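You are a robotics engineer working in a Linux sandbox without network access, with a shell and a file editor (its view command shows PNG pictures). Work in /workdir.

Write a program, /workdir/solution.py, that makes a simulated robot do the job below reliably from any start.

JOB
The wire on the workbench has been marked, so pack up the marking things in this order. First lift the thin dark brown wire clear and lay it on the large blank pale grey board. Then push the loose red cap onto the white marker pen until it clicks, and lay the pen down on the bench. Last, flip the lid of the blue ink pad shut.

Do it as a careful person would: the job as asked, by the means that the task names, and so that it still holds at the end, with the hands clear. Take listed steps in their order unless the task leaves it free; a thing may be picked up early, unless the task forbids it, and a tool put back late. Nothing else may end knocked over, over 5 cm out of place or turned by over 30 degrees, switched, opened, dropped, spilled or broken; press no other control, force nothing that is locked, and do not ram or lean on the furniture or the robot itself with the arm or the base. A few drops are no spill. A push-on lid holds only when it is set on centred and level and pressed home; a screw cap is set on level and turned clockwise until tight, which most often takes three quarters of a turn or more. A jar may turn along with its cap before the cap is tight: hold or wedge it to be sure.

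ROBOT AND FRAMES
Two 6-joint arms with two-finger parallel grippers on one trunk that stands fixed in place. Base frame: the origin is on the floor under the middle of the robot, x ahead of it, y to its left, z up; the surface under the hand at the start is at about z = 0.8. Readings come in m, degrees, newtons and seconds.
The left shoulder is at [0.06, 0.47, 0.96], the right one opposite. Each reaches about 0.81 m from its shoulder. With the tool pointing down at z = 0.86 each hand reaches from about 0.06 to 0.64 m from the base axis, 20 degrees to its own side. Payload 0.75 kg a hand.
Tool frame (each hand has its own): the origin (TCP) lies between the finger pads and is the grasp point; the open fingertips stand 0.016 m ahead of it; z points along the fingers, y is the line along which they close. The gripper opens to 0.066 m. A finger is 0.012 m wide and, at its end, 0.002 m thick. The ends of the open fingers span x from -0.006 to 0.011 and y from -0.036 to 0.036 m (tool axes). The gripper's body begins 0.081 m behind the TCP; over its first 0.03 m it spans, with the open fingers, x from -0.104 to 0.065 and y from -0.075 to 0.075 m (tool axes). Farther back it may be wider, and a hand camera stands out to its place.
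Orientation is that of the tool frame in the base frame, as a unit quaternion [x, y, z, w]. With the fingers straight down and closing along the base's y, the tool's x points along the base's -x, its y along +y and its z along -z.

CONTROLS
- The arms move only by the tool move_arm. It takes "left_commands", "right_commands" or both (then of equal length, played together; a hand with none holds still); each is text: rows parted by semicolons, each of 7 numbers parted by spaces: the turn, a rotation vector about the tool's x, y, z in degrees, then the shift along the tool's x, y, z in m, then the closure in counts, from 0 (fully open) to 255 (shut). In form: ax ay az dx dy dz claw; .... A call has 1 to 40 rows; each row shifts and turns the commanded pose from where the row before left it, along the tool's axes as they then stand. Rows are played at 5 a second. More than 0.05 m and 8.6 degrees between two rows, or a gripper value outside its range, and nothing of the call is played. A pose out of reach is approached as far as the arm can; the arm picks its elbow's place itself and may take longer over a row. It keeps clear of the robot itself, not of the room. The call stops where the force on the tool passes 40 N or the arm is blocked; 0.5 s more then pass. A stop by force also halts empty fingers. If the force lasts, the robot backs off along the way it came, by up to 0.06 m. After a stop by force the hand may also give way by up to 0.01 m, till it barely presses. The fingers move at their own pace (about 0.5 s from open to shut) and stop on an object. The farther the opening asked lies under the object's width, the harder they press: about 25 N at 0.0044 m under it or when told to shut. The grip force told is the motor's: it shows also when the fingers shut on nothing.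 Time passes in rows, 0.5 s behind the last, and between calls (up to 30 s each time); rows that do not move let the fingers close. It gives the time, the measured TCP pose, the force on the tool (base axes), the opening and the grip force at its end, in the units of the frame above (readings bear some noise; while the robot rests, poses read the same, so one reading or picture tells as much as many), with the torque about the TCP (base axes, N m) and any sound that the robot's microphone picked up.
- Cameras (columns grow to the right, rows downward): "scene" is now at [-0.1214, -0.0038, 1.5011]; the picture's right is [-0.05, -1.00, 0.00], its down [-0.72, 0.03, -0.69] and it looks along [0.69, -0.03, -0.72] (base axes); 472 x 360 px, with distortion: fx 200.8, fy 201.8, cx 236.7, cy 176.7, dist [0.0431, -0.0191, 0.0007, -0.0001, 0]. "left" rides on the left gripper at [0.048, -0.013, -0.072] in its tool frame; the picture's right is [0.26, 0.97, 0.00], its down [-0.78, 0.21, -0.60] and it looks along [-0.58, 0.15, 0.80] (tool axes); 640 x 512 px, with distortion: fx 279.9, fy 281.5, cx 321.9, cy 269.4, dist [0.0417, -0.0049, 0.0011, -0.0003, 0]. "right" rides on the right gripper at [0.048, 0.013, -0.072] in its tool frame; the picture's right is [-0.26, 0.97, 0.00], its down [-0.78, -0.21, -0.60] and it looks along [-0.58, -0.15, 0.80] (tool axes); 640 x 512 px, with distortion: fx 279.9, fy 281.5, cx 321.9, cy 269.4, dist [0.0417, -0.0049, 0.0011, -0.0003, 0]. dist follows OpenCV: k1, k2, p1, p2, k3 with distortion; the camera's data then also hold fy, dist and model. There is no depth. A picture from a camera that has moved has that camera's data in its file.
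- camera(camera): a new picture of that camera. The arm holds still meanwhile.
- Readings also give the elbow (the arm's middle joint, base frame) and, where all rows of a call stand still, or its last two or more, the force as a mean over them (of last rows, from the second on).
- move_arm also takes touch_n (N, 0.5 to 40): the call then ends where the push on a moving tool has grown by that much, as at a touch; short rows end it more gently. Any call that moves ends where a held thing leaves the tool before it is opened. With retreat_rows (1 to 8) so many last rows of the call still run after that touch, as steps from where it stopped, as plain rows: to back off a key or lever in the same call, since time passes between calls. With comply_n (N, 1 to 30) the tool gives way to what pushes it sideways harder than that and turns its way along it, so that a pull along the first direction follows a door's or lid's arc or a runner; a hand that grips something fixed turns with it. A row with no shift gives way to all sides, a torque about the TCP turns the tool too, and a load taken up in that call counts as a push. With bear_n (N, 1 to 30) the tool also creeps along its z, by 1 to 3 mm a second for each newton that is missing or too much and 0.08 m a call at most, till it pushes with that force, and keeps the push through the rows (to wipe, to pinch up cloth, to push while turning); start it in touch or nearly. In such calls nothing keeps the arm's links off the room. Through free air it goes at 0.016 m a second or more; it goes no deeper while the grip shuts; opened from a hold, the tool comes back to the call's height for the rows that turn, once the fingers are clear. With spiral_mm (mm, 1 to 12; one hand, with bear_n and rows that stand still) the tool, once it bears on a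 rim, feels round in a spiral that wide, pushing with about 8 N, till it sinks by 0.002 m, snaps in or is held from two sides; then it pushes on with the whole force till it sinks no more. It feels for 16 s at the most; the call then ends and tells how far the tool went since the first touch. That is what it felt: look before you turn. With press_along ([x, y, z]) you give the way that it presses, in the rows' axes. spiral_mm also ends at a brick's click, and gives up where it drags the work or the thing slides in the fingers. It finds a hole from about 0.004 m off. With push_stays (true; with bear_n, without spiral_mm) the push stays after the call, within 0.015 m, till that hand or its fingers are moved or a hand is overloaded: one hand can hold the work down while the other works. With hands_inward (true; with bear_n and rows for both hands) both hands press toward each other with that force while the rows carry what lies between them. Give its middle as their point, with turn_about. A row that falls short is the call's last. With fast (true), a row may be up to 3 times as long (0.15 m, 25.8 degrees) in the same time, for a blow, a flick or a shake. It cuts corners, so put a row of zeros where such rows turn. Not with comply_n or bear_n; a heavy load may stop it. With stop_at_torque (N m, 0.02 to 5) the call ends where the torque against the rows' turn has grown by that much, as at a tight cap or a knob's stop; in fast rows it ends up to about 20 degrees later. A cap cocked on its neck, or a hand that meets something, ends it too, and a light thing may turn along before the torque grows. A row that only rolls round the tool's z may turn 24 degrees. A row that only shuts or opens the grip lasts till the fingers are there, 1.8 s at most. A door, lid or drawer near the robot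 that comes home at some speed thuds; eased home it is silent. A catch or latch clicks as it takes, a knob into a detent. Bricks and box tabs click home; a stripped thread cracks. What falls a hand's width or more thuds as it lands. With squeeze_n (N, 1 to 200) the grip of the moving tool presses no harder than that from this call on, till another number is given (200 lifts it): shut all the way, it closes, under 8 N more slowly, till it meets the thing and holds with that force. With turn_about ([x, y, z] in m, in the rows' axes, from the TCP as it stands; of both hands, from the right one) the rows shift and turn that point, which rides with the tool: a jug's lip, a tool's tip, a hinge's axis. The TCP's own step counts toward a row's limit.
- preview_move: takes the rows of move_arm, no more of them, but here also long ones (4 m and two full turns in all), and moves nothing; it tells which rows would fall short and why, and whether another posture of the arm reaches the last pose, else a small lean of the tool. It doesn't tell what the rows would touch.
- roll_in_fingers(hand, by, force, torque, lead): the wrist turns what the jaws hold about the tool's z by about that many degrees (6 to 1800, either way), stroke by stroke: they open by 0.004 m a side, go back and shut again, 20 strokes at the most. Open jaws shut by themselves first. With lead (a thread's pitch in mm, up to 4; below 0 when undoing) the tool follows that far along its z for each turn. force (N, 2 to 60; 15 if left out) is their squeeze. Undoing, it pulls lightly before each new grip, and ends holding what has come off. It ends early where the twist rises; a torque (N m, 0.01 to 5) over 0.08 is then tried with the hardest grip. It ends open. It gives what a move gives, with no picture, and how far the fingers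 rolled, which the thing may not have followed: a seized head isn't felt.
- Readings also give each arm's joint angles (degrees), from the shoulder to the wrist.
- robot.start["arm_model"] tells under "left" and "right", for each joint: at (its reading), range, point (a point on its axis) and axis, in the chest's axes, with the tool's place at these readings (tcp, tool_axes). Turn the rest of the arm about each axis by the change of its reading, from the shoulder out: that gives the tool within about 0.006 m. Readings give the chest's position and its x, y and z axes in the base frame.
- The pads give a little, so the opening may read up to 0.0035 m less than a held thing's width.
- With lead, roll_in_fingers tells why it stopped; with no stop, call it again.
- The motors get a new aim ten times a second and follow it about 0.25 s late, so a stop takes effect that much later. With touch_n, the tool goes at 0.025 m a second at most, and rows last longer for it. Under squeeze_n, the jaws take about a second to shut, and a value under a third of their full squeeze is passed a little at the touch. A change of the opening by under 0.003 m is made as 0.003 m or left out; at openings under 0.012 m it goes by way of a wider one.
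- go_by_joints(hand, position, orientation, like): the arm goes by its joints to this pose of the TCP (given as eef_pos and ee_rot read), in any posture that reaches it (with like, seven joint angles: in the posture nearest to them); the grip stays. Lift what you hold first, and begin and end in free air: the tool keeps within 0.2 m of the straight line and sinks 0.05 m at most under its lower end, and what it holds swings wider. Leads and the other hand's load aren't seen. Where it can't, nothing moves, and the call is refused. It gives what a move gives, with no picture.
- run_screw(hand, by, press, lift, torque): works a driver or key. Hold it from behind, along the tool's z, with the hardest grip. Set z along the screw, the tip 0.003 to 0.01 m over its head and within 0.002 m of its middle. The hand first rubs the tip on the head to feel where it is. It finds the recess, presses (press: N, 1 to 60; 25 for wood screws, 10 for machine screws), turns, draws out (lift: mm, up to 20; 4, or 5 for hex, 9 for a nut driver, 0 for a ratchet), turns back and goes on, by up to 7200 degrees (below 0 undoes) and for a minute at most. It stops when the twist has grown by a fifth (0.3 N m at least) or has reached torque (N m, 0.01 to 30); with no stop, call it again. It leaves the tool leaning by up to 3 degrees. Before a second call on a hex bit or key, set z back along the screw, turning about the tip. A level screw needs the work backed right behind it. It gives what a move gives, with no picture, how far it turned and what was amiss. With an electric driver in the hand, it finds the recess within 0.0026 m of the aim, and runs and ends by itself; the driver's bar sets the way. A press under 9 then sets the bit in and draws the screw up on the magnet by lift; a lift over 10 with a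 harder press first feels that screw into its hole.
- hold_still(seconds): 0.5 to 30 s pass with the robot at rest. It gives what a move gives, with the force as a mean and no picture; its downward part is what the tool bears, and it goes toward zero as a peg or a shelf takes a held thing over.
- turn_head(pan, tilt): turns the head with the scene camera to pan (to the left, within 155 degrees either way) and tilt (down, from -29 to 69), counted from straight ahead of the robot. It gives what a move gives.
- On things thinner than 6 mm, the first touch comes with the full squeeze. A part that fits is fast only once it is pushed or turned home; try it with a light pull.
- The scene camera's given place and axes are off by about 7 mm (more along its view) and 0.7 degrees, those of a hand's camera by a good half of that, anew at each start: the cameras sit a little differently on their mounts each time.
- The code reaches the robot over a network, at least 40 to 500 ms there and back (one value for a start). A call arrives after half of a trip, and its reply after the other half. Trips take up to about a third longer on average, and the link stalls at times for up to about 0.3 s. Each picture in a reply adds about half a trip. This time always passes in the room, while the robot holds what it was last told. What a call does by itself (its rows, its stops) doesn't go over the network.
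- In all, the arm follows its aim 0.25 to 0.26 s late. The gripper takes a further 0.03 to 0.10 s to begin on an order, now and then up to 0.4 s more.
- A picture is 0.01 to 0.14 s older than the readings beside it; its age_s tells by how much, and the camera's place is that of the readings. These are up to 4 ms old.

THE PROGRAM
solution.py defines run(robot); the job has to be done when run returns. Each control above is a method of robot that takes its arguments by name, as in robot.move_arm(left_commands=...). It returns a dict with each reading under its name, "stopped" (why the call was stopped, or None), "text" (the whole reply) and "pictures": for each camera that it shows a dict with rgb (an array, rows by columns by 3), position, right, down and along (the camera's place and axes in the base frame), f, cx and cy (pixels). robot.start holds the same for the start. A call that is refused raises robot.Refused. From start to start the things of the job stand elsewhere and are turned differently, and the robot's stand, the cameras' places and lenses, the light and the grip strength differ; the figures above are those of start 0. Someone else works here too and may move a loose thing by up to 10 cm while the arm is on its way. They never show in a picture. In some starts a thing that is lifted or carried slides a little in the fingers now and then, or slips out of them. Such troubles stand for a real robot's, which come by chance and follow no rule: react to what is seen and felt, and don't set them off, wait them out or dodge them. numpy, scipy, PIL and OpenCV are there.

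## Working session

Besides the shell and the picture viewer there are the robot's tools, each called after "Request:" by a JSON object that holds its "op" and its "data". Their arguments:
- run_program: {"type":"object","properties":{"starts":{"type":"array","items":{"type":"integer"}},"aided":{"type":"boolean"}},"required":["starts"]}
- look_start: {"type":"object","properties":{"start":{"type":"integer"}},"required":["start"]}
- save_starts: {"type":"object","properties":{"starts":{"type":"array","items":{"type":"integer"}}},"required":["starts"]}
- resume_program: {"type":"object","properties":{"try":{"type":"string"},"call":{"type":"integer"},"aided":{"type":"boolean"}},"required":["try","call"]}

Start 0 reads:
t: 0.0
left_eef_pos: [0.2863, 0.049, 1.0729]
left_ee_rot: [0.0, 1.0, 0.006, -0.003]
left_ft_force: [0.2, 0.7, -0.8]
left_torque: [0.03, -0.06, -0.01]
left_opening: 0.066
left_grip_force: 0.1
left_joint angles: [61.7, 27.0, 0.0, 49.0, 0.0, 104.8, 61.7]
left_elbow: [0.15, 0.3032, 1.1999]
right_eef_pos: [0.391, -0.3493, 1.0401]
right_ee_rot: [-0.002, 1.0, -0.001, -0.005]
right_ft_force: [-0.6, 0.2, -0.5]
right_torque: [0.01, -0.05, -0.04]
right_opening: 0.066
right_grip_force: 0.1
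right_joint angles: [20.0, -0.9, 0.0, 94.9, 0.0, 86.5, 19.8]
right_elbow: [0.1118, -0.451, 1.2609]
chest position: [0.0, -0.0001, 0.96]
chest axes: [[1.0, 0.0, 0.0], [0.0, 1.0, 0.0], [0.0, 0.0, 1.0]]
head pan, tilt: [-2.6, 46.5]
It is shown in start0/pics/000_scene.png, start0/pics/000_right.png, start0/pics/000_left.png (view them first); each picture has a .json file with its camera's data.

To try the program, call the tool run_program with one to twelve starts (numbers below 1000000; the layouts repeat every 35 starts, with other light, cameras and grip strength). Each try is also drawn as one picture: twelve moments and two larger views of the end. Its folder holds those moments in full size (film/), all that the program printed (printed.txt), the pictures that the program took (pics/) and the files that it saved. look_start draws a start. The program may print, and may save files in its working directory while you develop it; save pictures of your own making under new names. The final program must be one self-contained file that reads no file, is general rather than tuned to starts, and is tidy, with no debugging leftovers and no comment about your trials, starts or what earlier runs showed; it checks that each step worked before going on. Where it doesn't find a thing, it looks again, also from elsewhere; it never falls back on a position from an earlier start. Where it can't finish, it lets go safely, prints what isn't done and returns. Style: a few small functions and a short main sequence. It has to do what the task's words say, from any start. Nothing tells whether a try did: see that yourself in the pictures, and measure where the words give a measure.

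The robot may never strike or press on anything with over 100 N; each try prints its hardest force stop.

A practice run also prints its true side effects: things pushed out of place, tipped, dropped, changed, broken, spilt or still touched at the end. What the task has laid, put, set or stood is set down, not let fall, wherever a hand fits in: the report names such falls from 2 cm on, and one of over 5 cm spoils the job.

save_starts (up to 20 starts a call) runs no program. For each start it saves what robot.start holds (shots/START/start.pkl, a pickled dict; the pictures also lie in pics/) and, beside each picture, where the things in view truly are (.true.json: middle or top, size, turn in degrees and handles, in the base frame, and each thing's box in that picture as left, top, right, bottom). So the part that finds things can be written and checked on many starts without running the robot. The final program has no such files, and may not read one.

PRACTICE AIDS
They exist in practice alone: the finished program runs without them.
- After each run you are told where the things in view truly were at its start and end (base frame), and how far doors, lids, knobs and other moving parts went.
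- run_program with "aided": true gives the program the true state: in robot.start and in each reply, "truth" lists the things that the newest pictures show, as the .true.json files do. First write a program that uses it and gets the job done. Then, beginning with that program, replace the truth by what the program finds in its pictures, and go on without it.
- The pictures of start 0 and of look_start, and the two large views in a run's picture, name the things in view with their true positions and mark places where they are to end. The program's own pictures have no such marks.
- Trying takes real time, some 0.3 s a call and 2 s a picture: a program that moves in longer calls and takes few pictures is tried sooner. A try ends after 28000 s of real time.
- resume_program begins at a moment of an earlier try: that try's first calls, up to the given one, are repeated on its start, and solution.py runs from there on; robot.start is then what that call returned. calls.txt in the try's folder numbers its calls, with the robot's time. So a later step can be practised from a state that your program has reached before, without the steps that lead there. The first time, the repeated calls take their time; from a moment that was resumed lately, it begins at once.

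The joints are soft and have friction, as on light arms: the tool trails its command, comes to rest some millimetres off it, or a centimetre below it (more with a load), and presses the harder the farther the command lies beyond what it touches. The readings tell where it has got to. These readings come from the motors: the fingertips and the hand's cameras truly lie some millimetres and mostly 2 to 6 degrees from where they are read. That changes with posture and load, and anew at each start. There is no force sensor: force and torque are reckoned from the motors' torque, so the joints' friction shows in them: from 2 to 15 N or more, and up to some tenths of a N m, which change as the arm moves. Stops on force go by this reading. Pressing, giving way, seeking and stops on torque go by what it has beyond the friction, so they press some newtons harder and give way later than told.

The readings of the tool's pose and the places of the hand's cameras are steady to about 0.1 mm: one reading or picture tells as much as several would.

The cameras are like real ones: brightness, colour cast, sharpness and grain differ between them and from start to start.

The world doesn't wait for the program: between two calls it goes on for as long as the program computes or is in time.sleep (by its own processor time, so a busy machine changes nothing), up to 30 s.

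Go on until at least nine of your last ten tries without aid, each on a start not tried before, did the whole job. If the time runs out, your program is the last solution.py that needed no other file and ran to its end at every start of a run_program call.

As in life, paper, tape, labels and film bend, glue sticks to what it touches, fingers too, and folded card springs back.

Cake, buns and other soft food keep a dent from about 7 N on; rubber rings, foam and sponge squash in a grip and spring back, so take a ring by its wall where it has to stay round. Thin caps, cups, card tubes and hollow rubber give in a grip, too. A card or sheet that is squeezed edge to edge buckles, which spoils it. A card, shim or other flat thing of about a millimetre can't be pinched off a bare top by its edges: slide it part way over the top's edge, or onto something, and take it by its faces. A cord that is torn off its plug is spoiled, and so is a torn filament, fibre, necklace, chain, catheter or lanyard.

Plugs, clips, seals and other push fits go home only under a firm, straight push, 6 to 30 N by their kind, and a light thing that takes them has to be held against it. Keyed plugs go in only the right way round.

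```bash
cd /workdir; ls -laR . | head -50; cat start0/pics/*.json; nproc; free -g; python3 -c "import cv2, scipy, numpy; print(cv2.__version__, scipy.__version__, numpy.__version__)"; pip list 2>/dev/null
```

```text
.:
total 16
drwxr-xr-x  4 agent agent 4096 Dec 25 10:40 .
drwxr-xr-x 22 root  root  4096 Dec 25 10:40 ..
drwxr-xr-x  2 agent agent 4096 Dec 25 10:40 pics
drwxr-xr-x  3 agent agent 4096 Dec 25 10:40 start0

./pics:
total 8
drwxr-xr-x 2 agent agent 4096 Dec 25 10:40 .
drwxr-xr-x 4 agent agent 4096 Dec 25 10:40 ..

./start0:
total 12
drwxr-xr-x 3 agent agent 4096 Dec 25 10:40 .
drwxr-xr-x 4 agent agent 4096 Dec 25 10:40 ..
drwxr-xr-x 2 agent agent 4096 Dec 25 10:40 pics

./start0/pics:
total 1136
drwxr-xr-x 2 agent agent   4096 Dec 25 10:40 .
drwxr-xr-x 3 agent agent   4096 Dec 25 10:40 ..
-rw-r--r-- 1 agent agent    275 Jan  1  1970 000_left.json
-rw-r--r-- 1 agent agent 424133 Jan  1  1970 000_left.png
-rw-r--r-- 1 agent agent    279 Jan  1  1970 000_right.json
-rw-r--r-- 1 agent agent 474201 Jan  1  1970 000_right.png
-rw-r--r-- 1 agent agent    278 Jan  1  1970 000_scene.json
-rw-r--r-- 1 agent agent 240175 Jan  1  1970 000_scene.png
{"position": [0.2392, 0.036, 1.1465], "right": [-0.256, 0.9665, 0.0131], "down": [0.7796, 0.1985, 0.5939], "along": [0.5715, 0.1623, -0.8044], "f": 279.9, "cx": 321.9, "cy": 269.4, "fy": 281.5, "dist": [0.0417, -0.0049, 0.0011, -0.0003, 0], "model": "radial", "age_s": 0.034}{"position": [0.3433, -0.3361, 1.1137], "right": [0.2528, 0.9675, -0.0048], "down": [0.7814, -0.2013, 0.5907], "along": [0.5705, -0.1531, -0.807], "f": 279.9, "cx": 321.9, "cy": 269.4, "fy": 281.5, "dist": [0.0417, -0.0049, 0.0011, -0.0003, 0], "model": "radial", "age_s": 0.027}{"position": [-0.1214, -0.0038, 1.5011], "right": [-0.0451, -0.999, 0.0], "down":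 [-0.7242, 0.0327, -0.6888], "along": [0.6881, -0.0311, -0.725], "f": 200.8, "cx": 236.7, "cy": 176.7, "fy": 201.8, "dist": [0.0431, -0.0191, 0.0007, -0.0001, 0], "model": "radial", "age_s": 0.022}2
               total        used        free      shared  buff/cache   available
Mem:               3           0           3           0           0           3
Swap:              0           0           0
4.12.0 1.16.1 2.3.5
```

View /workdir/start0/pics/000_scene.png

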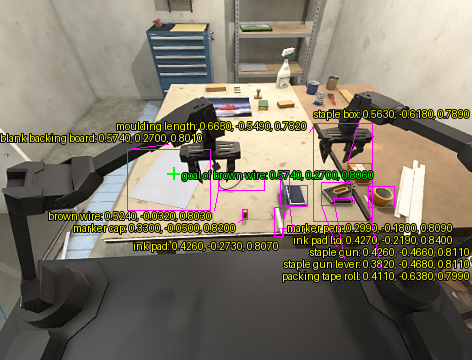

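View /workdir/start0/pics/000_right.png

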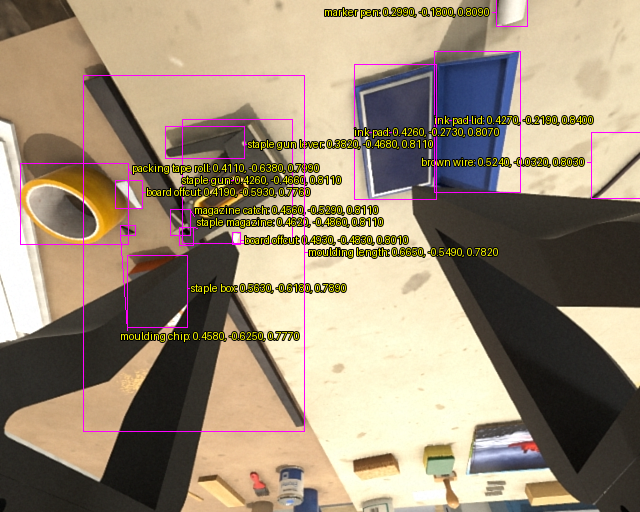

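View /workdir/start0/pics/000_left.png

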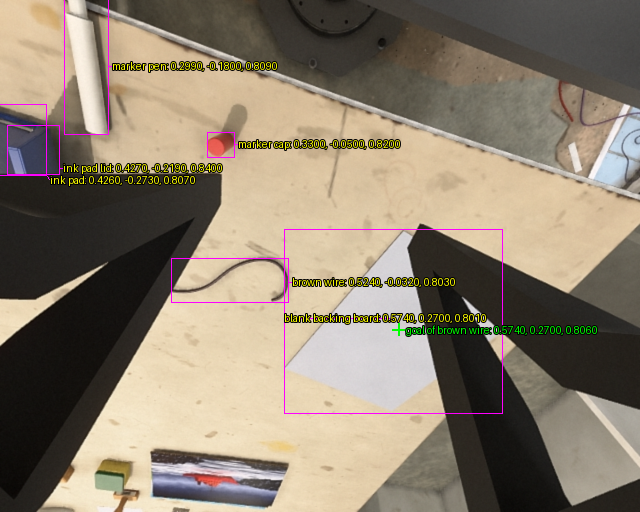

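Request:
{"op": "save_starts", "data": {"starts": [0,1,2,3,4,5,6,7,8,9,10,11,12,13,14,15,16,17,18,19]}}

```text
shots/0: start.pkl, pics/000_scene.true.json, pics/000_right.true.json, pics/000_left.true.json
shots/1: start.pkl, pics/000_scene.true.json, pics/000_right.true.json, pics/000_left.true.json
shots/2: start.pkl, pics/000_scene.true.json, pics/000_right.true.json, pics/000_left.true.json
shots/3: start.pkl, pics/000_scene.true.json, pics/000_right.true.json, pics/000_left.true.json
shots/4: start.pkl, pics/000_scene.true.json, pics/000_right.true.json, pics/000_left.true.json
shots/5: start.pkl, pics/000_scene.true.json, pics/000_right.true.json, pics/000_left.true.json
shots/6: start.pkl, pics/000_scene.true.json, pics/000_right.true.json, pics/000_left.true.json
shots/7: start.pkl, pics/000_scene.true.json, pics/000_right.true.json, pics/000_left.true.json
shots/8: start.pkl, pics/000_scene.true.json, pics/000_right.true.json, pics/000_left.true.json
shots/9: start.pkl, pics/000_scene.true.json, pics/000_right.true.json, pics/000_left.true.json
shots/10: start.pkl, pics/000_scene.true.json, pics/000_right.true.json, pics/000_left.true.json
shots/11: start.pkl, pics/000_scene.true.json, pics/000_right.true.json, pics/000_left.true.json
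shots/12: start.pkl, pics/000_scene.true.json, pics/000_right.true.json, pics/000_left.true.json
shots/13: start.pkl, pics/000_scene.true.json, pics/000_right.true.json, pics/000_left.true.json
shots/14: start.pkl, pics/000_scene.true.json, pics/000_right.true.json, pics/000_left.true.json
shots/15: start.pkl, pics/000_scene.true.json, pics/000_right.true.json, pics/000_left.true.json
shots/16: start.pkl, pics/000_scene.true.json, pics/000_right.true.json, pics/000_left.true.json
shots/17: start.pkl, pics/000_scene.true.json, pics/000_right.true.json, pics/000_left.true.json
shots/18: start.pkl, pics/000_scene.true.json, pics/000_right.true.json, pics/000_left.true.json
shots/19: start.pkl, pics/000_scene.true.json, pics/000_right.true.json, pics/000_left.true.json
```

```bash
cd /workdir; ls -la shots/0 shots/0/pics; cat shots/0/pics/000_scene.true.json; echo; python3 -c "
import pickle
s=pickle.load(open('shots/0/start.pkl','rb'))
for k,v in s.items():
    if k=='pictures':
        for c,p in v.items():
            print(c,{a:(b if a!='rgb' else b.shape) for a,b in p.items()})
    else: print(k,repr(v))
"
```

```text
shots/0:
total 2436
drwxr-xr-x  3 agent agent    4096 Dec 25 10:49 .
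drwxr-xr-x 22 agent agent    4096 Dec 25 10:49 ..
drwxr-xr-x  2 agent agent    4096 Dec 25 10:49 pics
-rw-r--r--  1 agent agent 2480856 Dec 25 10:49 start.pkl

shots/0/pics:
total 1148
drwxr-xr-x 2 agent agent   4096 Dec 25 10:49 .
drwxr-xr-x 3 agent agent   4096 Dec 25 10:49 ..
-rw-r--r-- 1 agent agent    275 Jan  1  1970 000_left.json
-rw-r--r-- 1 agent agent 430469 Jan  1  1970 000_left.png
-rw-r--r-- 1 agent agent   2791 Jan  1  1970 000_left.true.json
-rw-r--r-- 1 agent agent    279 Jan  1  1970 000_right.json
-rw-r--r-- 1 agent agent 471587 Jan  1  1970 000_right.png
-rw-r--r-- 1 agent agent   3022 Jan  1  1970 000_right.true.json
-rw-r--r-- 1 agent agent    278 Jan  1  1970 000_scene.json
-rw-r--r-- 1 agent agent 230105 Jan  1  1970 000_scene.png
-rw-r--r-- 1 agent agent   2942 Jan  1  1970 000_scene.true.json
{"time_s": 0.0, "things": [{"name": "brown wire", "centre": [0.524, -0.032, 0.803], "corners": [[0.561, -0.142, 0.802], [0.537, 0.05, 0.804], [0.478, 0.044, 0.803], [0.546, -0.158, 0.802]], "top_z": 0.806, "box": [218, 173, 264, 190]}, {"name": "blank backing board", "centre": [0.574, 0.27, 0.801], "size": [0.341, 0.264, 0.003], "yaw": 164.0, "tilt": 0, "foot_top_z": [0.8, 0.803], "box": [127, 149, 210, 210]}, {"name": "marker pen", "centre": [0.299, -0.18, 0.809], "size": [0.019, 0.019, 0.122], "yaw": -90.0, "tilt": 90, "foot_top_z": [0.798, 0.82], "box": [274, 207, 283, 236]}, {"name": "ink pad lid", "centre": [0.427, -0.219, 0.84], "handles": [[0.428, -0.209, 0.875]], "moves": "turns", "axis": [-1.0, 0.02, 0.0], "pivot": [0.427, -0.237, 0.808], "now": 110.1, "shut_open": [0.0, 179.0], "box": [280, 174, 289, 205]}, {"name": "ink pad", "centre": [0.426, -0.273, 0.807], "size": [0.11, 0.072, 0.014], "yaw": -1.0, "tilt": 0, "foot_top_z": [0.8, 0.814], "box":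 [285, 185, 307, 206]}, {"name": "staple gun", "centre": [0.426, -0.466, 0.811], "size": [0.139, 0.022, 0.066], "yaw": -73.0, "tilt": 90, "foot_top_z": [0.8, 0.822], "box": [321, 182, 351, 205]}, {"name": "staple gun lever", "centre": [0.382, -0.468, 0.811], "handles": [[0.38, -0.484, 0.811]], "moves": "turns", "axis": [0.0, 0.0, 1.0], "pivot": [0.388, -0.421, 0.811], "now": -0.0, "shut_open": [0.0, 26.0], "box": [334, 198, 354, 203]}, {"name": "marker cap", "centre": [0.33, -0.05, 0.82], "size": [0.018, 0.018, 0.04], "yaw": -90.0, "tilt": 0, "foot_top_z": [0.8, 0.84], "box": [242, 209, 247, 219]}, {"name": "staple magazine", "centre": [0.462, -0.486, 0.811], "handles": [[0.473, -0.53, 0.811]], "moves": "slides", "axis": [0.29, -0.96, 0.0], "now": 0.0003, "shut_open": [0.0, 0.09]}, {"name": "board offcut", "centre": [0.493, -0.483, 0.801], "size": [0.017, 0.016, 0.002], "yaw": -90.0, "tilt": 0, "foot_top_z": [0.8, 0.802]}, {"name": "magazine catch", "centre": [0.456, -0.529, 0.811], "handles": [[0.445, -0.531, 0.811]], "moves": "turns", "axis": [0.0, 0.0, -1.0], "pivot": [0.46, -0.521, 0.811], "now": -0.0, "shut_open": [0.0, 28.0]}, {"name": "board offcut", "centre": [0.419, -0.593, 0.776], "size": [0.015, 0.035, 0.002], "yaw": -90.0, "tilt": 0, "foot_top_z": [0.775, 0.777]}, {"name": "packing tape roll", "centre": [0.411, -0.638, 0.799], "size": [0.076, 0.074, 0.048], "yaw": -90.0, "tilt": 0, "foot_top_z": [0.775, 0.823], "box": [368, 186, 394, 207]}, {"name": "moulding chip", "centre": [0.458, -0.625, 0.777], "size": [0.011, 0.013, 0.004], "yaw": -90.0, "tilt": 0, "foot_top_z": [0.775, 0.779]}, {"name": "staple box", "centre": [0.563, -0.618, 0.789], "size": [0.105, 0.06, 0.028], "yaw": 179.0, "tilt": 0, "foot_top_z": [0.775, 0.803], "box": [347, 163, 371, 183]}, {"name":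 "moulding length", "centre": [0.665, -0.549, 0.782], "size": [0.71, 0.02, 0.014], "yaw": -1.0, "tilt": 0, "foot_top_z": [0.775, 0.789], "box": [313, 123, 372, 221]}]}
stopped None
text 't: 0.0\nleft_eef_pos: [0.2863, 0.049, 1.0729]\nleft_ee_rot: [0.0, 1.0, 0.006, -0.003]\nleft_ft_force: [0.2, 0.7, -0.8]\nleft_torque: [0.03, -0.06, -0.01]\nleft_opening: 0.066\nleft_grip_force: 0.1\nleft_joint angles: [61.7, 27.0, 0.0, 49.0, 0.0, 104.8, 61.7]\nleft_elbow: [0.15, 0.3032, 1.1999]\nright_eef_pos: [0.391, -0.3493, 1.0401]\nright_ee_rot: [-0.002, 1.0, -0.001, -0.005]\nright_ft_force: [-0.6, 0.2, -0.5]\nright_torque: [0.01, -0.05, -0.04]\nright_opening: 0.066\nright_grip_force: 0.1\nright_joint angles: [20.0, -0.9, 0.0, 94.9, 0.0, 86.5, 19.8]\nright_elbow: [0.1118, -0.451, 1.2609]\nchest position: [0.0, -0.0001, 0.96]\nchest axes: [[1.0, 0.0, 0.0], [0.0, 1.0, 0.0], [0.0, 0.0, 1.0]]\nhead pan, tilt: [-2.6, 46.5]'
t 0.0
left_eef_pos [0.2863, 0.049, 1.0729]
left_ee_rot [0.0, 1.0, 0.006, -0.003]
left_ft_force [0.2, 0.7, -0.8]
left_torque [0.03, -0.06, -0.01]
left_opening 0.066
left_grip_force 0.1
left_joint angles [61.7, 27.0, 0.0, 49.0, 0.0, 104.8, 61.7]
left_elbow [0.15, 0.3032, 1.1999]
right_eef_pos [0.391, -0.3493, 1.0401]
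right_ee_rot [-0.002, 1.0, -0.001, -0.005]
right_ft_force [-0.6, 0.2, -0.5]
right_torque [0.01, -0.05, -0.04]
right_opening 0.066
right_grip_force 0.1
right_joint angles [20.0, -0.9, 0.0, 94.9, 0.0, 86.5, 19.8]
right_elbow [0.1118, -0.451, 1.2609]
chest position [0.0, -0.0001, 0.96]
chest axes [[1.0, 0.0, 0.0], [0.0, 1.0, 0.0], [0.0, 0.0, 1.0]]
head pan, tilt [-2.6, 46.5]
scene {'position': array([-0.1214, -0.0038,  1.5011]), 'right': array([-0.0451, -0.999 ,  0.    ]), 'down': array([-0.7242,  0.0327, -0.6888]), 'along': array([ 0.6881, -0.0311, -0.725 ]), 'f': 200.8, 'cx': 236.7, 'cy': 176.7, 'fy': 201.8, 'dist': array([ 0.0431, -0.0191,  0.0007, -0.0001,  0.    ]), 'model': 'radial', 'age_s': 0.022, 'rgb': (360, 472, 3)}
right {'position': array([ 0.3433, -0.3361,  1.1137]), 'right': array([ 0.2528,  0.9675, -0.0048]), 'down': array([ 0.7814, -0.2013,  0.5907]), 'along': array([ 0.5705, -0.1531, -0.807 ]), 'f': 279.9, 'cx': 321.9, 'cy': 269.4, 'fy': 281.5, 'dist': array([ 0.0417, -0.0049,  0.0011, -0.0003,  0.    ]), 'model': 'radial', 'age_s': 0.027, 'rgb': (512, 640, 3)}
left {'position': array([0.2392, 0.036 , 1.1465]), 'right': array([-0.256 ,  0.9665,  0.0131]), 'down': array([0.7796, 0.1985, 0.5939]), 'along': array([ 0.5715,  0.1623, -0.8044]), 'f': 279.9, 'cx': 321.9, 'cy': 269.4, 'fy': 281.5, 'dist': array([ 0.0417, -0.0049,  0.0011, -0.0003,  0.    ]), 'model': 'radial', 'age_s': 0.034, 'rgb': (512, 640, 3)}
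arm_model {'left': {'at': [61.73, 27.03, 0.01, 48.98, 0.03, 104.78, 61.69], 'range': [[-175.0, 175.0], [-104.0, 70.0], [0.0, 0.0], [2.0, 178.0], [-175.0, 175.0], [-105.0, 126.0], [-175.0, 175.0]], 'point': [[0.06, 0.47, -0.048], [0.06, 0.47, 0.0], [0.06, 0.47, 0.0], [0.1497, 0.3032, 0.2402], [0.2416, 0.1323, 0.2885], [0.2876, 0.0468, 0.3126], [0.2868, 0.0481, 0.2079]], 'axis': [[0.0, 0.0, -1.0], [0.8807, 0.4736, 0.0], [0.0, 0.0, 0.0], [0.8807, 0.4736, 0.0], [-0.4596, 0.8546, -0.2416], [0.8808, 0.4735, -0.0005], [0.0071, -0.0121, 0.9999]], 'slides': [False, False, False, False, False, False, False], 'tcp': [0.2862, 0.0492, 0.1129], 'tool_axes': [[-1.0, 0.0001, 0.0063], [0.0002, 0.9999, 0.0121], [-0.0063, 0.0121, -0.9999]]}, 'right': {'at': [20.03, -0.87, 0.0, 94.9, 0.04, 86.5, 19.82], 'range': [[-175.0, 175.0], [-104.0, 70.0], [0.0, 0.0], [2.0, 178.0], [-175.0, 175.0], [-105.0, 126.0], [-175.0, 175.0]], 'point': [[0.06, -0.47, -0.0481], [0.06, -0.47, 0.0], [0.06, -0.47, 0.0], [0.1117, -0.4512, 0.3009], [0.2991, -0.3828, 0.2868], [0.3928, -0.3487, 0.2798], [0.3919, -0.3489, 0.175]], 'axis': [[0.0, 0.0, 1.0], [-0.3425, 0.9395, 0.0], [0.0, 0.0, 0.0], [-0.3425, 0.9395, 0.0], [0.9372, 0.3416, -0.0703], [-0.3424, 0.9395, 0.0007], [-0.0089, -0.0025, -1.0]], 'slides': [False, False, False, False, False, False, False], 'tcp': [0.3911, -0.3492, 0.08], 'tool_axes': [[-1.0, -0.0027, 0.0081], [-0.0028, 1.0, -0.0025], [-0.0081, -0.0025, -1.0]]}}
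```

Request:
{"op": "save_starts", "data": {"starts": [20,21,22,23,24,25,26,27,28,29,30,31,32,33,34]}}

```text
shots/20: start.pkl, pics/000_scene.true.json, pics/000_right.true.json, pics/000_left.true.json
shots/21: start.pkl, pics/000_scene.true.json, pics/000_right.true.json, pics/000_left.true.json
shots/22: start.pkl, pics/000_scene.true.json, pics/000_right.true.json, pics/000_left.true.json
shots/23: start.pkl, pics/000_scene.true.json, pics/000_right.true.json, pics/000_left.true.json
shots/24: start.pkl, pics/000_scene.true.json, pics/000_right.true.json, pics/000_left.true.json
shots/25: start.pkl, pics/000_scene.true.json, pics/000_right.true.json, pics/000_left.true.json
shots/26: start.pkl, pics/000_scene.true.json, pics/000_right.true.json, pics/000_left.true.json
shots/27: start.pkl, pics/000_scene.true.json, pics/000_right.true.json, pics/000_left.true.json
shots/28: start.pkl, pics/000_scene.true.json, pics/000_right.true.json, pics/000_left.true.json
shots/29: start.pkl, pics/000_scene.true.json, pics/000_right.true.json, pics/000_left.true.json
shots/30: start.pkl, pics/000_scene.true.json, pics/000_right.true.json, pics/000_left.true.json
shots/31: start.pkl, pics/000_scene.true.json, pics/000_right.true.json, pics/000_left.true.json
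shots/32: start.pkl, pics/000_scene.true.json, pics/000_right.true.json, pics/000_left.true.json
shots/33: start.pkl, pics/000_scene.true.json, pics/000_right.true.json, pics/000_left.true.json
shots/34: start.pkl, pics/000_scene.true.json, pics/000_right.true.json, pics/000_left.true.json
```

```bash
cd /workdir; mkdir -p dev; cat > dev/summ.py <<'E'
import json,pickle,sys,glob,os
for i in sorted(int(x) for x in os.listdir('shots')):
    T={}
    for c in ('scene','left','right'):
        for t in json.load(open(f'shots/{i}/pics/000_{c}.true.json'))['things']:
            T.setdefault(t['name'],t)
    s=pickle.load(open(f'shots/{i}/start.pkl','rb'))
    print('==',i,'L',s['left_eef_pos'],'R',s['right_eef_pos'],s['head pan, tilt'])
    for n in ('brown wire','blank backing board','marker pen','marker cap','ink pad','ink pad lid'):
        t=T.get(n)
        print('   ',n,{k:v for k,v in t.items() if k not in('name','box','moves','shut_open')} if t else None)
    print('    others',[ (n,T[n]['centre'][:2]) for n in T if n not in ('brown wire','blank backing board','marker pen','marker cap','ink pad','ink pad lid')])
E
python3 dev/summ.py | head -120
```

```text
== 0 L [0.2863, 0.049, 1.0729] R [0.391, -0.3493, 1.0401] [-2.6, 46.5]
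    brown wire {'centre': [0.524, -0.032, 0.803], 'corners': [[0.561, -0.142, 0.802], [0.537, 0.05, 0.804], [0.478, 0.044, 0.803], [0.546, -0.158, 0.802]], 'top_z': 0.806}
    blank backing board {'centre': [0.574, 0.27, 0.801], 'size': [0.341, 0.264, 0.003], 'yaw': 164.0, 'tilt': 0, 'foot_top_z': [0.8, 0.803]}
    marker pen {'centre': [0.299, -0.18, 0.809], 'size': [0.019, 0.019, 0.122], 'yaw': -90.0, 'tilt': 90, 'foot_top_z': [0.798, 0.82]}
    marker cap {'centre': [0.33, -0.05, 0.82], 'size': [0.018, 0.018, 0.04], 'yaw': -90.0, 'tilt': 0, 'foot_top_z': [0.8, 0.84]}
    ink pad {'centre': [0.426, -0.273, 0.807], 'size': [0.11, 0.072, 0.014], 'yaw': -1.0, 'tilt': 0, 'foot_top_z': [0.8, 0.814]}
    ink pad lid {'centre': [0.427, -0.219, 0.84], 'handles': [[0.428, -0.209, 0.875]], 'axis': [-1.0, 0.02, 0.0], 'pivot': [0.427, -0.237, 0.808], 'now': 110.1}
    others [('staple gun', [0.426, -0.466]), ('staple gun lever', [0.382, -0.468]), ('staple magazine', [0.462, -0.486]), ('board offcut', [0.493, -0.483]), ('magazine catch', [0.456, -0.529]), ('packing tape roll', [0.411, -0.638]), ('moulding chip', [0.458, -0.625]), ('staple box', [0.563, -0.618]), ('moulding length', [0.665, -0.549])]
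== 1 L [0.3529, 0.0292, 0.988] R [0.4375, -0.3762, 1.0669] [15.6, 54.7]
    brown wire {'centre': [0.524, -0.032, 0.803], 'corners': [[0.561, -0.143, 0.802], [0.537, 0.05, 0.804], [0.478, 0.044, 0.803], [0.546, -0.158, 0.802]], 'top_z': 0.806}
    blank backing board {'centre': [0.41, 0.256, 0.801], 'size': [0.341, 0.264, 0.003], 'yaw': -159.0, 'tilt': 0, 'foot_top_z': [0.8, 0.803]}
    marker pen {'centre': [0.299, -0.18, 0.809], 'size': [0.019, 0.019, 0.122], 'yaw': -90.0, 'tilt': 90, 'foot_top_z': [0.798, 0.82]}
    marker cap {'centre': [0.33, -0.05, 0.82], 'size': [0.018, 0.018, 0.04], 'yaw': -90.0, 'tilt': 0, 'foot_top_z': [0.8, 0.84]}
    ink pad {'centre': [0.553, -0.264, 0.807], 'size': [0.11, 0.072, 0.014], 'yaw': -33.0, 'tilt': 0, 'foot_top_z': [0.8, 0.814]}
    ink pad lid {'centre': [0.583, -0.218, 0.84], 'handles': [[0.588, -0.209, 0.875]], 'axis': [-0.84, 0.54, 0.0], 'pivot': [0.573, -0.233, 0.808], 'now': 110.1}
    others [('staple gun', [0.426, -0.466]), ('staple gun lever', [0.382, -0.468]), ('staple magazine', [0.462, -0.486]), ('board offcut', [0.493, -0.483]), ('magazine catch', [0.456, -0.529]), ('packing tape roll', [0.411, -0.638]), ('moulding chip', [0.458, -0.625]), ('staple box', [0.563, -0.618]), ('moulding length', [0.665, -0.549])]
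== 2 L [0.3409, 0.0947, 0.9904] R [0.3141, -0.1641, 1.0968] [19.9, 54.5]
    brown wire {'centre': [0.575, 0.018, 0.804], 'corners': [[0.615, -0.093, 0.807], [0.587, 0.1, 0.805], [0.528, 0.093, 0.803], [0.602, -0.109, 0.811]], 'top_z': 0.811}
    blank backing board {'centre': [0.527, 0.292, 0.801], 'size': [0.341, 0.264, 0.003], 'yaw': 42.0, 'tilt': 0, 'foot_top_z': [0.8, 0.803]}
    marker pen {'centre': [0.349, -0.13, 0.809], 'size': [0.019, 0.019, 0.122], 'yaw': -90.0, 'tilt': 90, 'foot_top_z': [0.798, 0.82]}
    marker cap {'centre': [0.38, 0.0, 0.82], 'size': [0.018, 0.018, 0.04], 'yaw': -90.0, 'tilt': 0, 'foot_top_z': [0.8, 0.84]}
    ink pad {'centre': [0.564, -0.108, 0.807], 'size': [0.11, 0.072, 0.014], 'yaw': 70.0, 'tilt': 0, 'foot_top_z': [0.8, 0.814]}
    ink pad lid {'centre': [0.513, -0.09, 0.84], 'handles': [[0.503, -0.087, 0.875]], 'axis': [-0.33, -0.94, 0.0], 'pivot': [0.53, -0.096, 0.808], 'now': 110.1}
    others [('staple gun lever', [0.432, -0.418]), ('staple gun', [0.476, -0.416])]
== 3 L [0.2873, 0.0364, 1.0691] R [0.3094, -0.2822, 1.1055] [8.5, 53.9]
    brown wire {'centre': [0.524, -0.032, 0.803], 'corners': [[0.561, -0.143, 0.802], [0.537, 0.05, 0.804], [0.478, 0.044, 0.803], [0.546, -0.158, 0.802]], 'top_z': 0.806}
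    blank backing board {'centre': [0.503, 0.234, 0.801], 'size': [0.341, 0.264, 0.003], 'yaw': -158.0, 'tilt': 0, 'foot_top_z': [0.8, 0.803]}
    marker pen {'centre': [0.299, -0.18, 0.809], 'size': [0.019, 0.019, 0.122], 'yaw': -90.0, 'tilt': 90, 'foot_top_z': [0.798, 0.82]}
    marker cap {'centre': [0.33, -0.05, 0.82], 'size': [0.018, 0.018, 0.04], 'yaw': -90.0, 'tilt': 0, 'foot_top_z': [0.8, 0.84]}
    ink pad {'centre': [0.6, -0.355, 0.807], 'size': [0.11, 0.072, 0.014], 'yaw': -26.0, 'tilt': 0, 'foot_top_z': [0.8, 0.814]}
    ink pad lid {'centre': [0.624, -0.306, 0.84], 'handles': [[0.629, -0.297, 0.875]], 'axis': [-0.9, 0.44, 0.0], 'pivot': [0.616, -0.322, 0.808], 'now': 110.1}
    others [('staple gun lever', [0.382, -0.468]), ('staple gun', [0.426, -0.466]), ('magazine catch', [0.456, -0.529])]
== 4 L [0.3539, 0.0154, 0.9891] R [0.3038, -0.3266, 1.077] [-9.8, 56.7]
    brown wire {'centre': [0.524, -0.032, 0.803], 'corners': [[0.561, -0.142, 0.802], [0.537, 0.05, 0.804], [0.478, 0.044, 0.803], [0.546, -0.158, 0.802]], 'top_z': 0.806}
    blank backing board {'centre': [0.583, 0.23, 0.801], 'size': [0.341, 0.264, 0.003], 'yaw': 176.0, 'tilt': 0, 'foot_top_z': [0.8, 0.803]}
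    marker pen {'centre': [0.299, -0.18, 0.809], 'size': [0.019, 0.019, 0.122], 'yaw': -90.0, 'tilt': 90, 'foot_top_z': [0.798, 0.82]}
    marker cap {'centre': [0.33, -0.05, 0.82], 'size': [0.018, 0.018, 0.04], 'yaw': -90.0, 'tilt': 0, 'foot_top_z': [0.8, 0.84]}
    ink pad {'centre': [0.58, -0.398, 0.807], 'size': [0.11, 0.072, 0.014], 'yaw': 37.0, 'tilt': 0, 'foot_top_z': [0.8, 0.814]}
    ink pad lid {'centre': [0.547, -0.354, 0.84], 'handles': [[0.541, -0.346, 0.875]], 'axis': [-0.8, -0.59, 0.0], 'pivot': [0.558, -0.369, 0.808], 'now': 110.1}
    others [('staple gun lever', [0.382, -0.468]), ('staple gun', [0.426, -0.466]), ('board offcut', [0.493, -0.483]), ('packing tape roll', [0.411, -0.638])]
== 5 L [0.3525, 0.0327, 0.9889] R [0.3537, -0.223, 1.0473] [7.6, 57.0]
    brown wire {'centre': [0.574, -0.032, 0.803], 'corners': [[0.611, -0.143, 0.802], [0.587, 0.05, 0.804], [0.528, 0.044, 0.803], [0.596, -0.158, 0.802]], 'top_z': 0.806}
    blank backing board {'centre': [0.59, 0.268, 0.801], 'size': [0.341, 0.264, 0.003], 'yaw': -105.0, 'tilt': 0, 'foot_top_z': [0.8, 0.803]}
    marker pen {'centre': [0.349, -0.18, 0.809], 'size': [0.019, 0.019, 0.122], 'yaw': -90.0, 'tilt': 90, 'foot_top_z': [0.798, 0.82]}
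    marker cap {'centre': [0.38, -0.05, 0.82], 'size': [0.018, 0.018, 0.04], 'yaw': -90.0, 'tilt': 0, 'foot_top_z': [0.8, 0.84]}
    ink pad {'centre': [0.594, -0.276, 0.807], 'size': [0.11, 0.072, 0.014], 'yaw': 98.0, 'tilt': 0, 'foot_top_z': [0.8, 0.814]}
    ink pad lid {'centre': [0.54, -0.284, 0.84], 'handles': [[0.53, -0.285, 0.875]], 'axis': [0.13, -0.99, 0.0], 'pivot': [0.558, -0.281, 0.808], 'now': 110.1}
    others [('staple gun', [0.476, -0.466]), ('staple gun lever', [0.432, -0.468]), ('magazine catch', [0.506, -0.529])]
== 6 L [0.3482, 0.0628, 1.0269] R [0.4213, -0.3425, 1.0569] [0.7, 50.7]
    brown wire {'centre': [0.524, -0.032, 0.803], 'corners': [[0.561, -0.142, 0.802], [0.537, 0.05, 0.804], [0.478, 0.044, 0.803], [0.546, -0.158, 0.802]], 'top_z': 0.806}
    blank backing board {'centre': [0.56, 0.272, 0.801], 'size': [0.341, 0.264, 0.003], 'yaw': -83.0, 'tilt': 0, 'foot_top_z': [0.8, 0.803]}
    marker pen {'centre': [0.299, -0.18, 0.809], 'size': [0.019, 0.019, 0.122], 'yaw': -90.0, 'tilt': 90, 'foot_top_z': [0.798, 0.82]}
    marker cap {'centre': [0.33, -0.05, 0.82], 'size': [0.018, 0.018, 0.04], 'yaw': -90.0, 'tilt': 0, 'foot_top_z': [0.8, 0.84]}
    ink pad {'centre': [0.484, -0.293, 0.807], 'size': [0.11, 0.072, 0.014], 'yaw': 151.0, 'tilt': 0, 'foot_top_z': [0.8, 0.814]}
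    ink pad lid {'centre': [0.457, -0.341, 0.84], 'handles': [[0.452, -0.35, 0.875]], 'axis': [0.88, -0.48, 0.0], 'pivot': [0.466, -0.325, 0.808], 'now': 110.1}
    others [('staple gun', [0.426, -0.466]), ('staple gun lever', [0.382, -0.468]), ('staple magazine', [0.462, -0.486]), ('board offcut', [0.493, -0.483]), ('magazine catch', [0.456, -0.529]), ('packing tape roll', [0.411, -0.638]), ('moulding chip', [0.458, -0.625]), ('staple box', [0.563, -0.618]), ('moulding length', [0.665, -0.549])]
== 7 L [0.3493, 0.0585, 0.9891] R [0.3353, -0.2508, 1.1112] [15.3, 57.6]
    brown wire {'centre': [0.524, 0.018, 0.803], 'corners': [[0.561, -0.093, 0.802], [0.537, 0.1, 0.804], [0.478, 0.094, 0.803], [0.546, -0.108, 0.802]], 'top_z': 0.806}
    blank backing board {'centre': [0.638, 0.284, 0.801], 'size': [0.341, 0.264, 0.003], 'yaw': -110.0, 'tilt': 0, 'foot_top_z': [0.8, 0.803]}
    marker pen {'centre': [0.299, -0.13, 0.809], 'size': [0.019, 0.019, 0.122], 'yaw': -90.0, 'tilt': 90, 'foot_top_z': [0.798, 0.82]}
    marker cap {'centre': [0.33, 0.0, 0.82], 'size': [0.018, 0.018, 0.04], 'yaw': -90.0, 'tilt': 0, 'foot_top_z': [0.8, 0.84]}
    ink pad {'centre': [0.599, -0.257, 0.807], 'size': [0.11, 0.072, 0.014], 'yaw': 51.0, 'tilt': 0, 'foot_top_z': [0.8, 0.814]}
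    ink pad lid {'centre': [0.556, -0.223, 0.84], 'handles': [[0.548, -0.216, 0.875]], 'axis': [-0.62, -0.78, 0.0], 'pivot': [0.57, -0.234, 0.808], 'now': 110.1}
    others [('staple gun', [0.426, -0.416]), ('staple gun lever', [0.382, -0.418]), ('staple magazine', [0.462, -0.436]), ('magazine catch', [0.456, -0.479])]
== 8 L [0.2906, 0.012, 1.0519] R [0.418, -0.4135, 1.0251] [-2.2, 43.6]
    brown wire {'centre': [0.524, -0.032, 0.803], 'corners': [[0.561, -0.143, 0.802], [0.537, 0.05, 0.804], [0.478, 0.044, 0.803], [0.546, -0.158, 0.802]], 'top_z': 0.806}
    blank backing board {'centre': [0.617, 0.273, 0.801], 'size': [0.341, 0.264, 0.003], 'yaw': 32.0, 'tilt': 0, 'foot_top_z': [0.8, 0.803]}
    marker pen {'centre': [0.299, -0.18, 0.809], 'size': [0.019, 0.019, 0.122], 'yaw': -90.0, 'tilt': 90, 'foot_top_z': [0.798, 0.82]}
    marker cap {'centre': [0.33, -0.05, 0.82], 'size': [0.018, 0.018, 0.04], 'yaw': -90.0, 'tilt': 0, 'foot_top_z': [0.8, 0.84]}
    ink pad {'centre': [0.573, -0.376, 0.807], 'size': [0.11, 0.072, 0.014], 'yaw': 88.0, 'tilt': 0, 'foot_top_z': [0.8, 0.814]}
    ink pad lid {'centre': [0.519, -0.375, 0.84], 'handles': [[0.509, -0.374, 0.875]], 'axis': [-0.03, -1.0, 0.0], 'pivot': [0.537, -0.375, 0.808], 'now': 110.1}
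    others [('staple gun', [0.426, -0.466]), ('staple gun lever', [0.382, -0.468]), ('staple magazine', [0.462, -0.486]), ('board offcut', [0.493, -0.483]), ('magazine catch', [0.456, -0.529]), ('packing tape roll', [0.411, -0.638]), ('moulding chip', [0.458, -0.625]), ('staple box', [0.563, -0.618]), ('moulding length', [0.665, -0.549])]
== 9 L [0.3521, 0.0407, 0.9892] R [0.3828, -0.2502, 1.0521] [3.7, 51.5]
    brown wire {'centre': [0.524, -0.032, 0.803], 'corners': [[0.561, -0.142, 0.802], [0.537, 0.05, 0.804], [0.478, 0.044, 0.803], [0.546, -0.158, 0.802]], 'top_z': 0.806}
    blank backing board {'centre': [0.582, 0.289, 0.801], 'size': [0.341, 0.264, 0.003], 'yaw': 67.0, 'tilt': 0, 'foot_top_z': [0.8, 0.803]}
    marker pen {'centre': [0.299, -0.18, 0.809], 'size': [0.019, 0.019, 0.122], 'yaw': -90.0, 'tilt': 90, 'foot_top_z': [0.798, 0.82]}
    marker cap {'centre': [0.33, -0.05, 0.82], 'size': [0.018, 0.018, 0.04], 'yaw': -90.0, 'tilt': 0, 'foot_top_z': [0.8, 0.84]}
    ink pad {'centre': [0.486, -0.234, 0.807], 'size': [0.11, 0.072, 0.014], 'yaw': 110.0, 'tilt': 0, 'foot_top_z': [0.8, 0.814]}
    ink pad lid {'centre': [0.435, -0.253, 0.84], 'handles': [[0.425, -0.257, 0.875]], 'axis': [0.35, -0.94, 0.0], 'pivot': [0.452, -0.247, 0.808], 'now': 110.1}
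    others [('staple gun', [0.426, -0.466]), ('staple gun lever', [0.382, -0.468]), ('staple magazine', [0.462, -0.486]), ('board offcut', [0.493, -0.483]), ('magazine catch', [0.456, -0.529])]
== 10 L [0.3461, 0.0698, 0.9891] R [0.3035, -0.1837, 1.1188] [22.1, 47.4]
    brown wire {'centre': [0.574, -0.032, 0.803], 'corners': [[0.611, -0.143, 0.802], [0.587, 0.05, 0.804], [0.528, 0.044, 0.803], [0.596, -0.158, 0.802]], 'top_z': 0.806}
    blank backing board {'centre': [0.486, 0.28, 0.801], 'size': [0.341, 0.264, 0.003], 'yaw': 109.0, 'tilt': 0, 'foot_top_z': [0.8, 0.803]}
    marker pen {'centre': [0.349, -0.18, 0.809], 'size': [0.019, 0.019, 0.122], 'yaw': -90.0, 'tilt': 90, 'foot_top_z': [0.798, 0.82]}
    marker cap {'centre': [0.38, -0.05, 0.82], 'size': [0.018, 0.018, 0.04], 'yaw': -90.0, 'tilt': 0, 'foot_top_z': [0.8, 0.84]}
    ink pad {'centre': [0.504, -0.124, 0.807], 'size': [0.11, 0.072, 0.014], 'yaw': 107.0, 'tilt': 0, 'foot_top_z': [0.8, 0.814]}
    ink pad lid {'centre': [0.452, -0.14, 0.84], 'handles': [[0.442, -0.143, 0.875]], 'axis': [0.29, -0.96, 0.0], 'pivot': [0.469, -0.135, 0.808], 'now': 110.1}
    others [('staple gun lever', [0.432, -0.468]), ('staple gun', [0.476, -0.466])]
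== 11 L [0.3406, 0.0968, 0.9904] R [0.3464, -0.2348, 1.0781] [4.2, 46.8]
    brown wire {'centre': [0.524, 0.018, 0.803], 'corners': [[0.561, -0.093, 0.802], [0.537, 0.1, 0.804], [0.478, 0.094, 0.803], [0.546, -0.108, 0.802]], 'top_z': 0.806}
    blank backing board {'centre': [0.582, 0.382, 0.801], 'size': [0.341, 0.264, 0.003], 'yaw': 94.0, 'tilt': 0, 'foot_top_z': [0.8, 0.803]}
    marker pen {'centre': [0.299, -0.13, 0.809], 'size': [0.019, 0.019, 0.122], 'yaw': -90.0, 'tilt': 90, 'foot_top_z': [0.798, 0.82]}
    marker cap {'centre': [0.33, 0.0, 0.82], 'size': [0.018, 0.018, 0.04], 'yaw': -90.0, 'tilt': 0, 'foot_top_z': [0.8, 0.84]}
    ink pad {'centre': [0.571, -0.273, 0.807], 'size': [0.11, 0.072, 0.014], 'yaw': 26.0, 'tilt': 0, 'foot_top_z': [0.8, 0.814]}
    ink pad lid {'centre': [0.547, -0.224, 0.84], 'handles': [[0.542, -0.215, 0.875]], 'axis': [-0.9, -0.44, 0.0], 'pivot': [0.555, -0.24, 0.808], 'now': 110.1}
    others [('staple gun', [0.426, -0.416]), ('staple gun lever', [0.382, -0.418]), ('staple magazine', [0.462, -0.436]), ('magazine catch', [0.456, -0.479]), ('board offcut', [0.419, -0.543])]
== 12 L [0.3504, 0.0488, 1.0254] R [0.3645, -0.2828, 1.0942] [3.7, 52.5]
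    brown wire {'centre': [0.524, -0.032, 0.803], 'corners': [[0.561, -0.142, 0.802], [0.537, 0.05, 0.804], [0.478, 0.044, 0.803], [0.546, -0.158, 0.802]], 'top_z': 0.806}
    blank backing board {'centre': [0.417, 0.272, 0.801], 'size': [0.341, 0.264, 0.003], 'yaw': -114.0, 'tilt': 0, 'foot_top_z': [0.8, 0.803]}
    marker pen {'centre': [0.299, -0.18, 0.809], 'size': [0.019, 0.019, 0.122], 'yaw': -90.0, 'tilt': 90, 'foot_top_z': [0.798, 0.82]}
    marker cap {'centre': [0.33, -0.05, 0.82], 'size': [0.018, 0.018, 0.04], 'yaw': -90.0, 'tilt': 0, 'foot_top_z': [0.8, 0.84]}
    ink pad {'centre': [0.532, -0.23, 0.807], 'size': [0.11, 0.072, 0.014], 'yaw': -28.0, 'tilt': 0, 'foot_top_z': [0.8, 0.814]}
    ink pad lid {'centre': [0.558, -0.182, 0.84], 'handles': [[0.563, -0.173, 0.875]], 'axis': [-0.88, 0.48, 0.0], 'pivot': [0.549, -0.198, 0.808], 'now': 110.1}
    others [('staple gun', [0.426, -0.466]), ('staple gun lever', [0.382, -0.468]), ('staple magazine', [0.462, -0.486]), ('board offcut', [0.493, -0.483]), ('magazine catch', [0.456, -0.529])]
== 13 L [0.2897, 0.0175, 1.037] R [0.3969, -0.3512, 1.0336] [14.1, 51.6]
    brown wire {'centre': [0.524, -0.032, 0.803], 'corners': [[0.561, -0.142, 0.802], [0.537, 0.05, 0.804], [0.478, 0.044, 0.803], [0.546, -0.158, 0.802]], 'top_z': 0.806}
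    blank backing board {'centre': [0.415, 0.315, 0.801], 'size': [0.341, 0.264, 0.003], 'yaw': 115.0, 'tilt': 0, 'foot_top_z': [0.8, 0.803]}
    marker pen {'centre': [0.299, -0.18, 0.809], 'size': [0.019, 0.019, 0.122], 'yaw': -90.0, 'tilt': 90, 'foot_top_z': [0.798, 0.82]}
    marker cap {'centre': [0.33, -0.05, 0.82], 'size': [0.018, 0.018, 0.04], 'yaw': -90.0, 'tilt': 0, 'foot_top_z': [0.8, 0.84]}
    ink pad {'centre': [0.58, -0.312, 0.807], 'size': [0.11, 0.072, 0.014], 'yaw': -110.0, 'tilt': 0, 'foot_top_z': [0.8, 0.814]}
    ink pad lid {'centre': [0.631, -0.331, 0.84], 'handles': [[0.641, -0.335, 0.875]], 'axis': [0.35, 0.94, 0.0], 'pivot': [0.614, -0.325, 0.808], 'now': 110.1}
    others [('staple gun', [0.426, -0.466]), ('staple gun lever', [0.382, -0.468]), ('board offcut', [0.493, -0.483]), ('magazine catch', [0.456, -0.529]), ('packing tape roll', [0.411, -0.638]), ('moulding chip', [0.458, -0.625]), ('staple box', [0.563, -0.618]), ('moulding length', [0.665, -0.549])]
== 14 L [0.2897, -0.0045, 0.9892] R [0.386, -0.3795, 1.051] [6.6, 47.9]
    brown wire {'centre': [0.524, -0.082, 0.803], 'corners': [[0.561, -0.192, 0.802], [0.537, 0.0, 0.804], [0.478, -0.006, 0.803], [0.546, -0.208, 0.802]], 'top_z': 0.806}
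    blank backing board {'centre': [0.612, 0.223, 0.801], 'size': [0.341, 0.264, 0.003], 'yaw': -18.0, 'tilt': 0, 'foot_top_z': [0.8, 0.803]}
    marker pen {'centre': [0.299, -0.23, 0.809], 'size': [0.019, 0.019, 0.122], 'yaw': -90.0, 'tilt': 90, 'foot_top_z': [0.798, 0.82]}
    marker cap {'centre': [0.33, -0.1, 0.82], 'size': [0.018, 0.018, 0.04], 'yaw': -90.0, 'tilt': 0, 'foot_top_z': [0.8, 0.84]}
    ink pad {'centre': [0.521, -0.337, 0.807], 'size': [0.11, 0.072, 0.014], 'yaw': -90.0, 'tilt': 0, 'foot_top_z': [0.8, 0.814]}
    ink pad lid {'centre': [0.575, -0.337, 0.84], 'handles': [[0.585, -0.337, 0.875]], 'axis': [0.01, 1.0, 0.0], 'pivot': [0.557, -0.337, 0.808], 'now': 110.1}
    others [('staple gun', [0.426, -0.516]), ('staple gun lever', [0.382, -0.518]), ('staple magazine', [0.462, -0.536]), ('board offcut', [0.493, -0.533]), ('magazine catch', [0.456, -0.579]), ('packing tape roll', [0.411, -0.688]), ('moulding chip', [0.458, -0.675]), ('staple box', [0.563, -0.668]), ('moulding length', [0.665, -0.599])]Traceback (most recent call last):
  File "/workdir/dev/summ.py", line 11, in <module>
    print('   ',n,{k:v for k,v in t.items() if k not in('name','box','moves','shut_open')} if t else None)
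    ~~~~~^^^^^^^^^^^^^^^^^^^^^^^^^^^^^^^^^^^^^^^^^^^^^^^^^^^^^^^^^^^^^^^^^^^^^^^^^^^^^^^^^^^^^^^^^^^^^^^^^
BrokenPipeError: [Errno 32] Broken pipe
```

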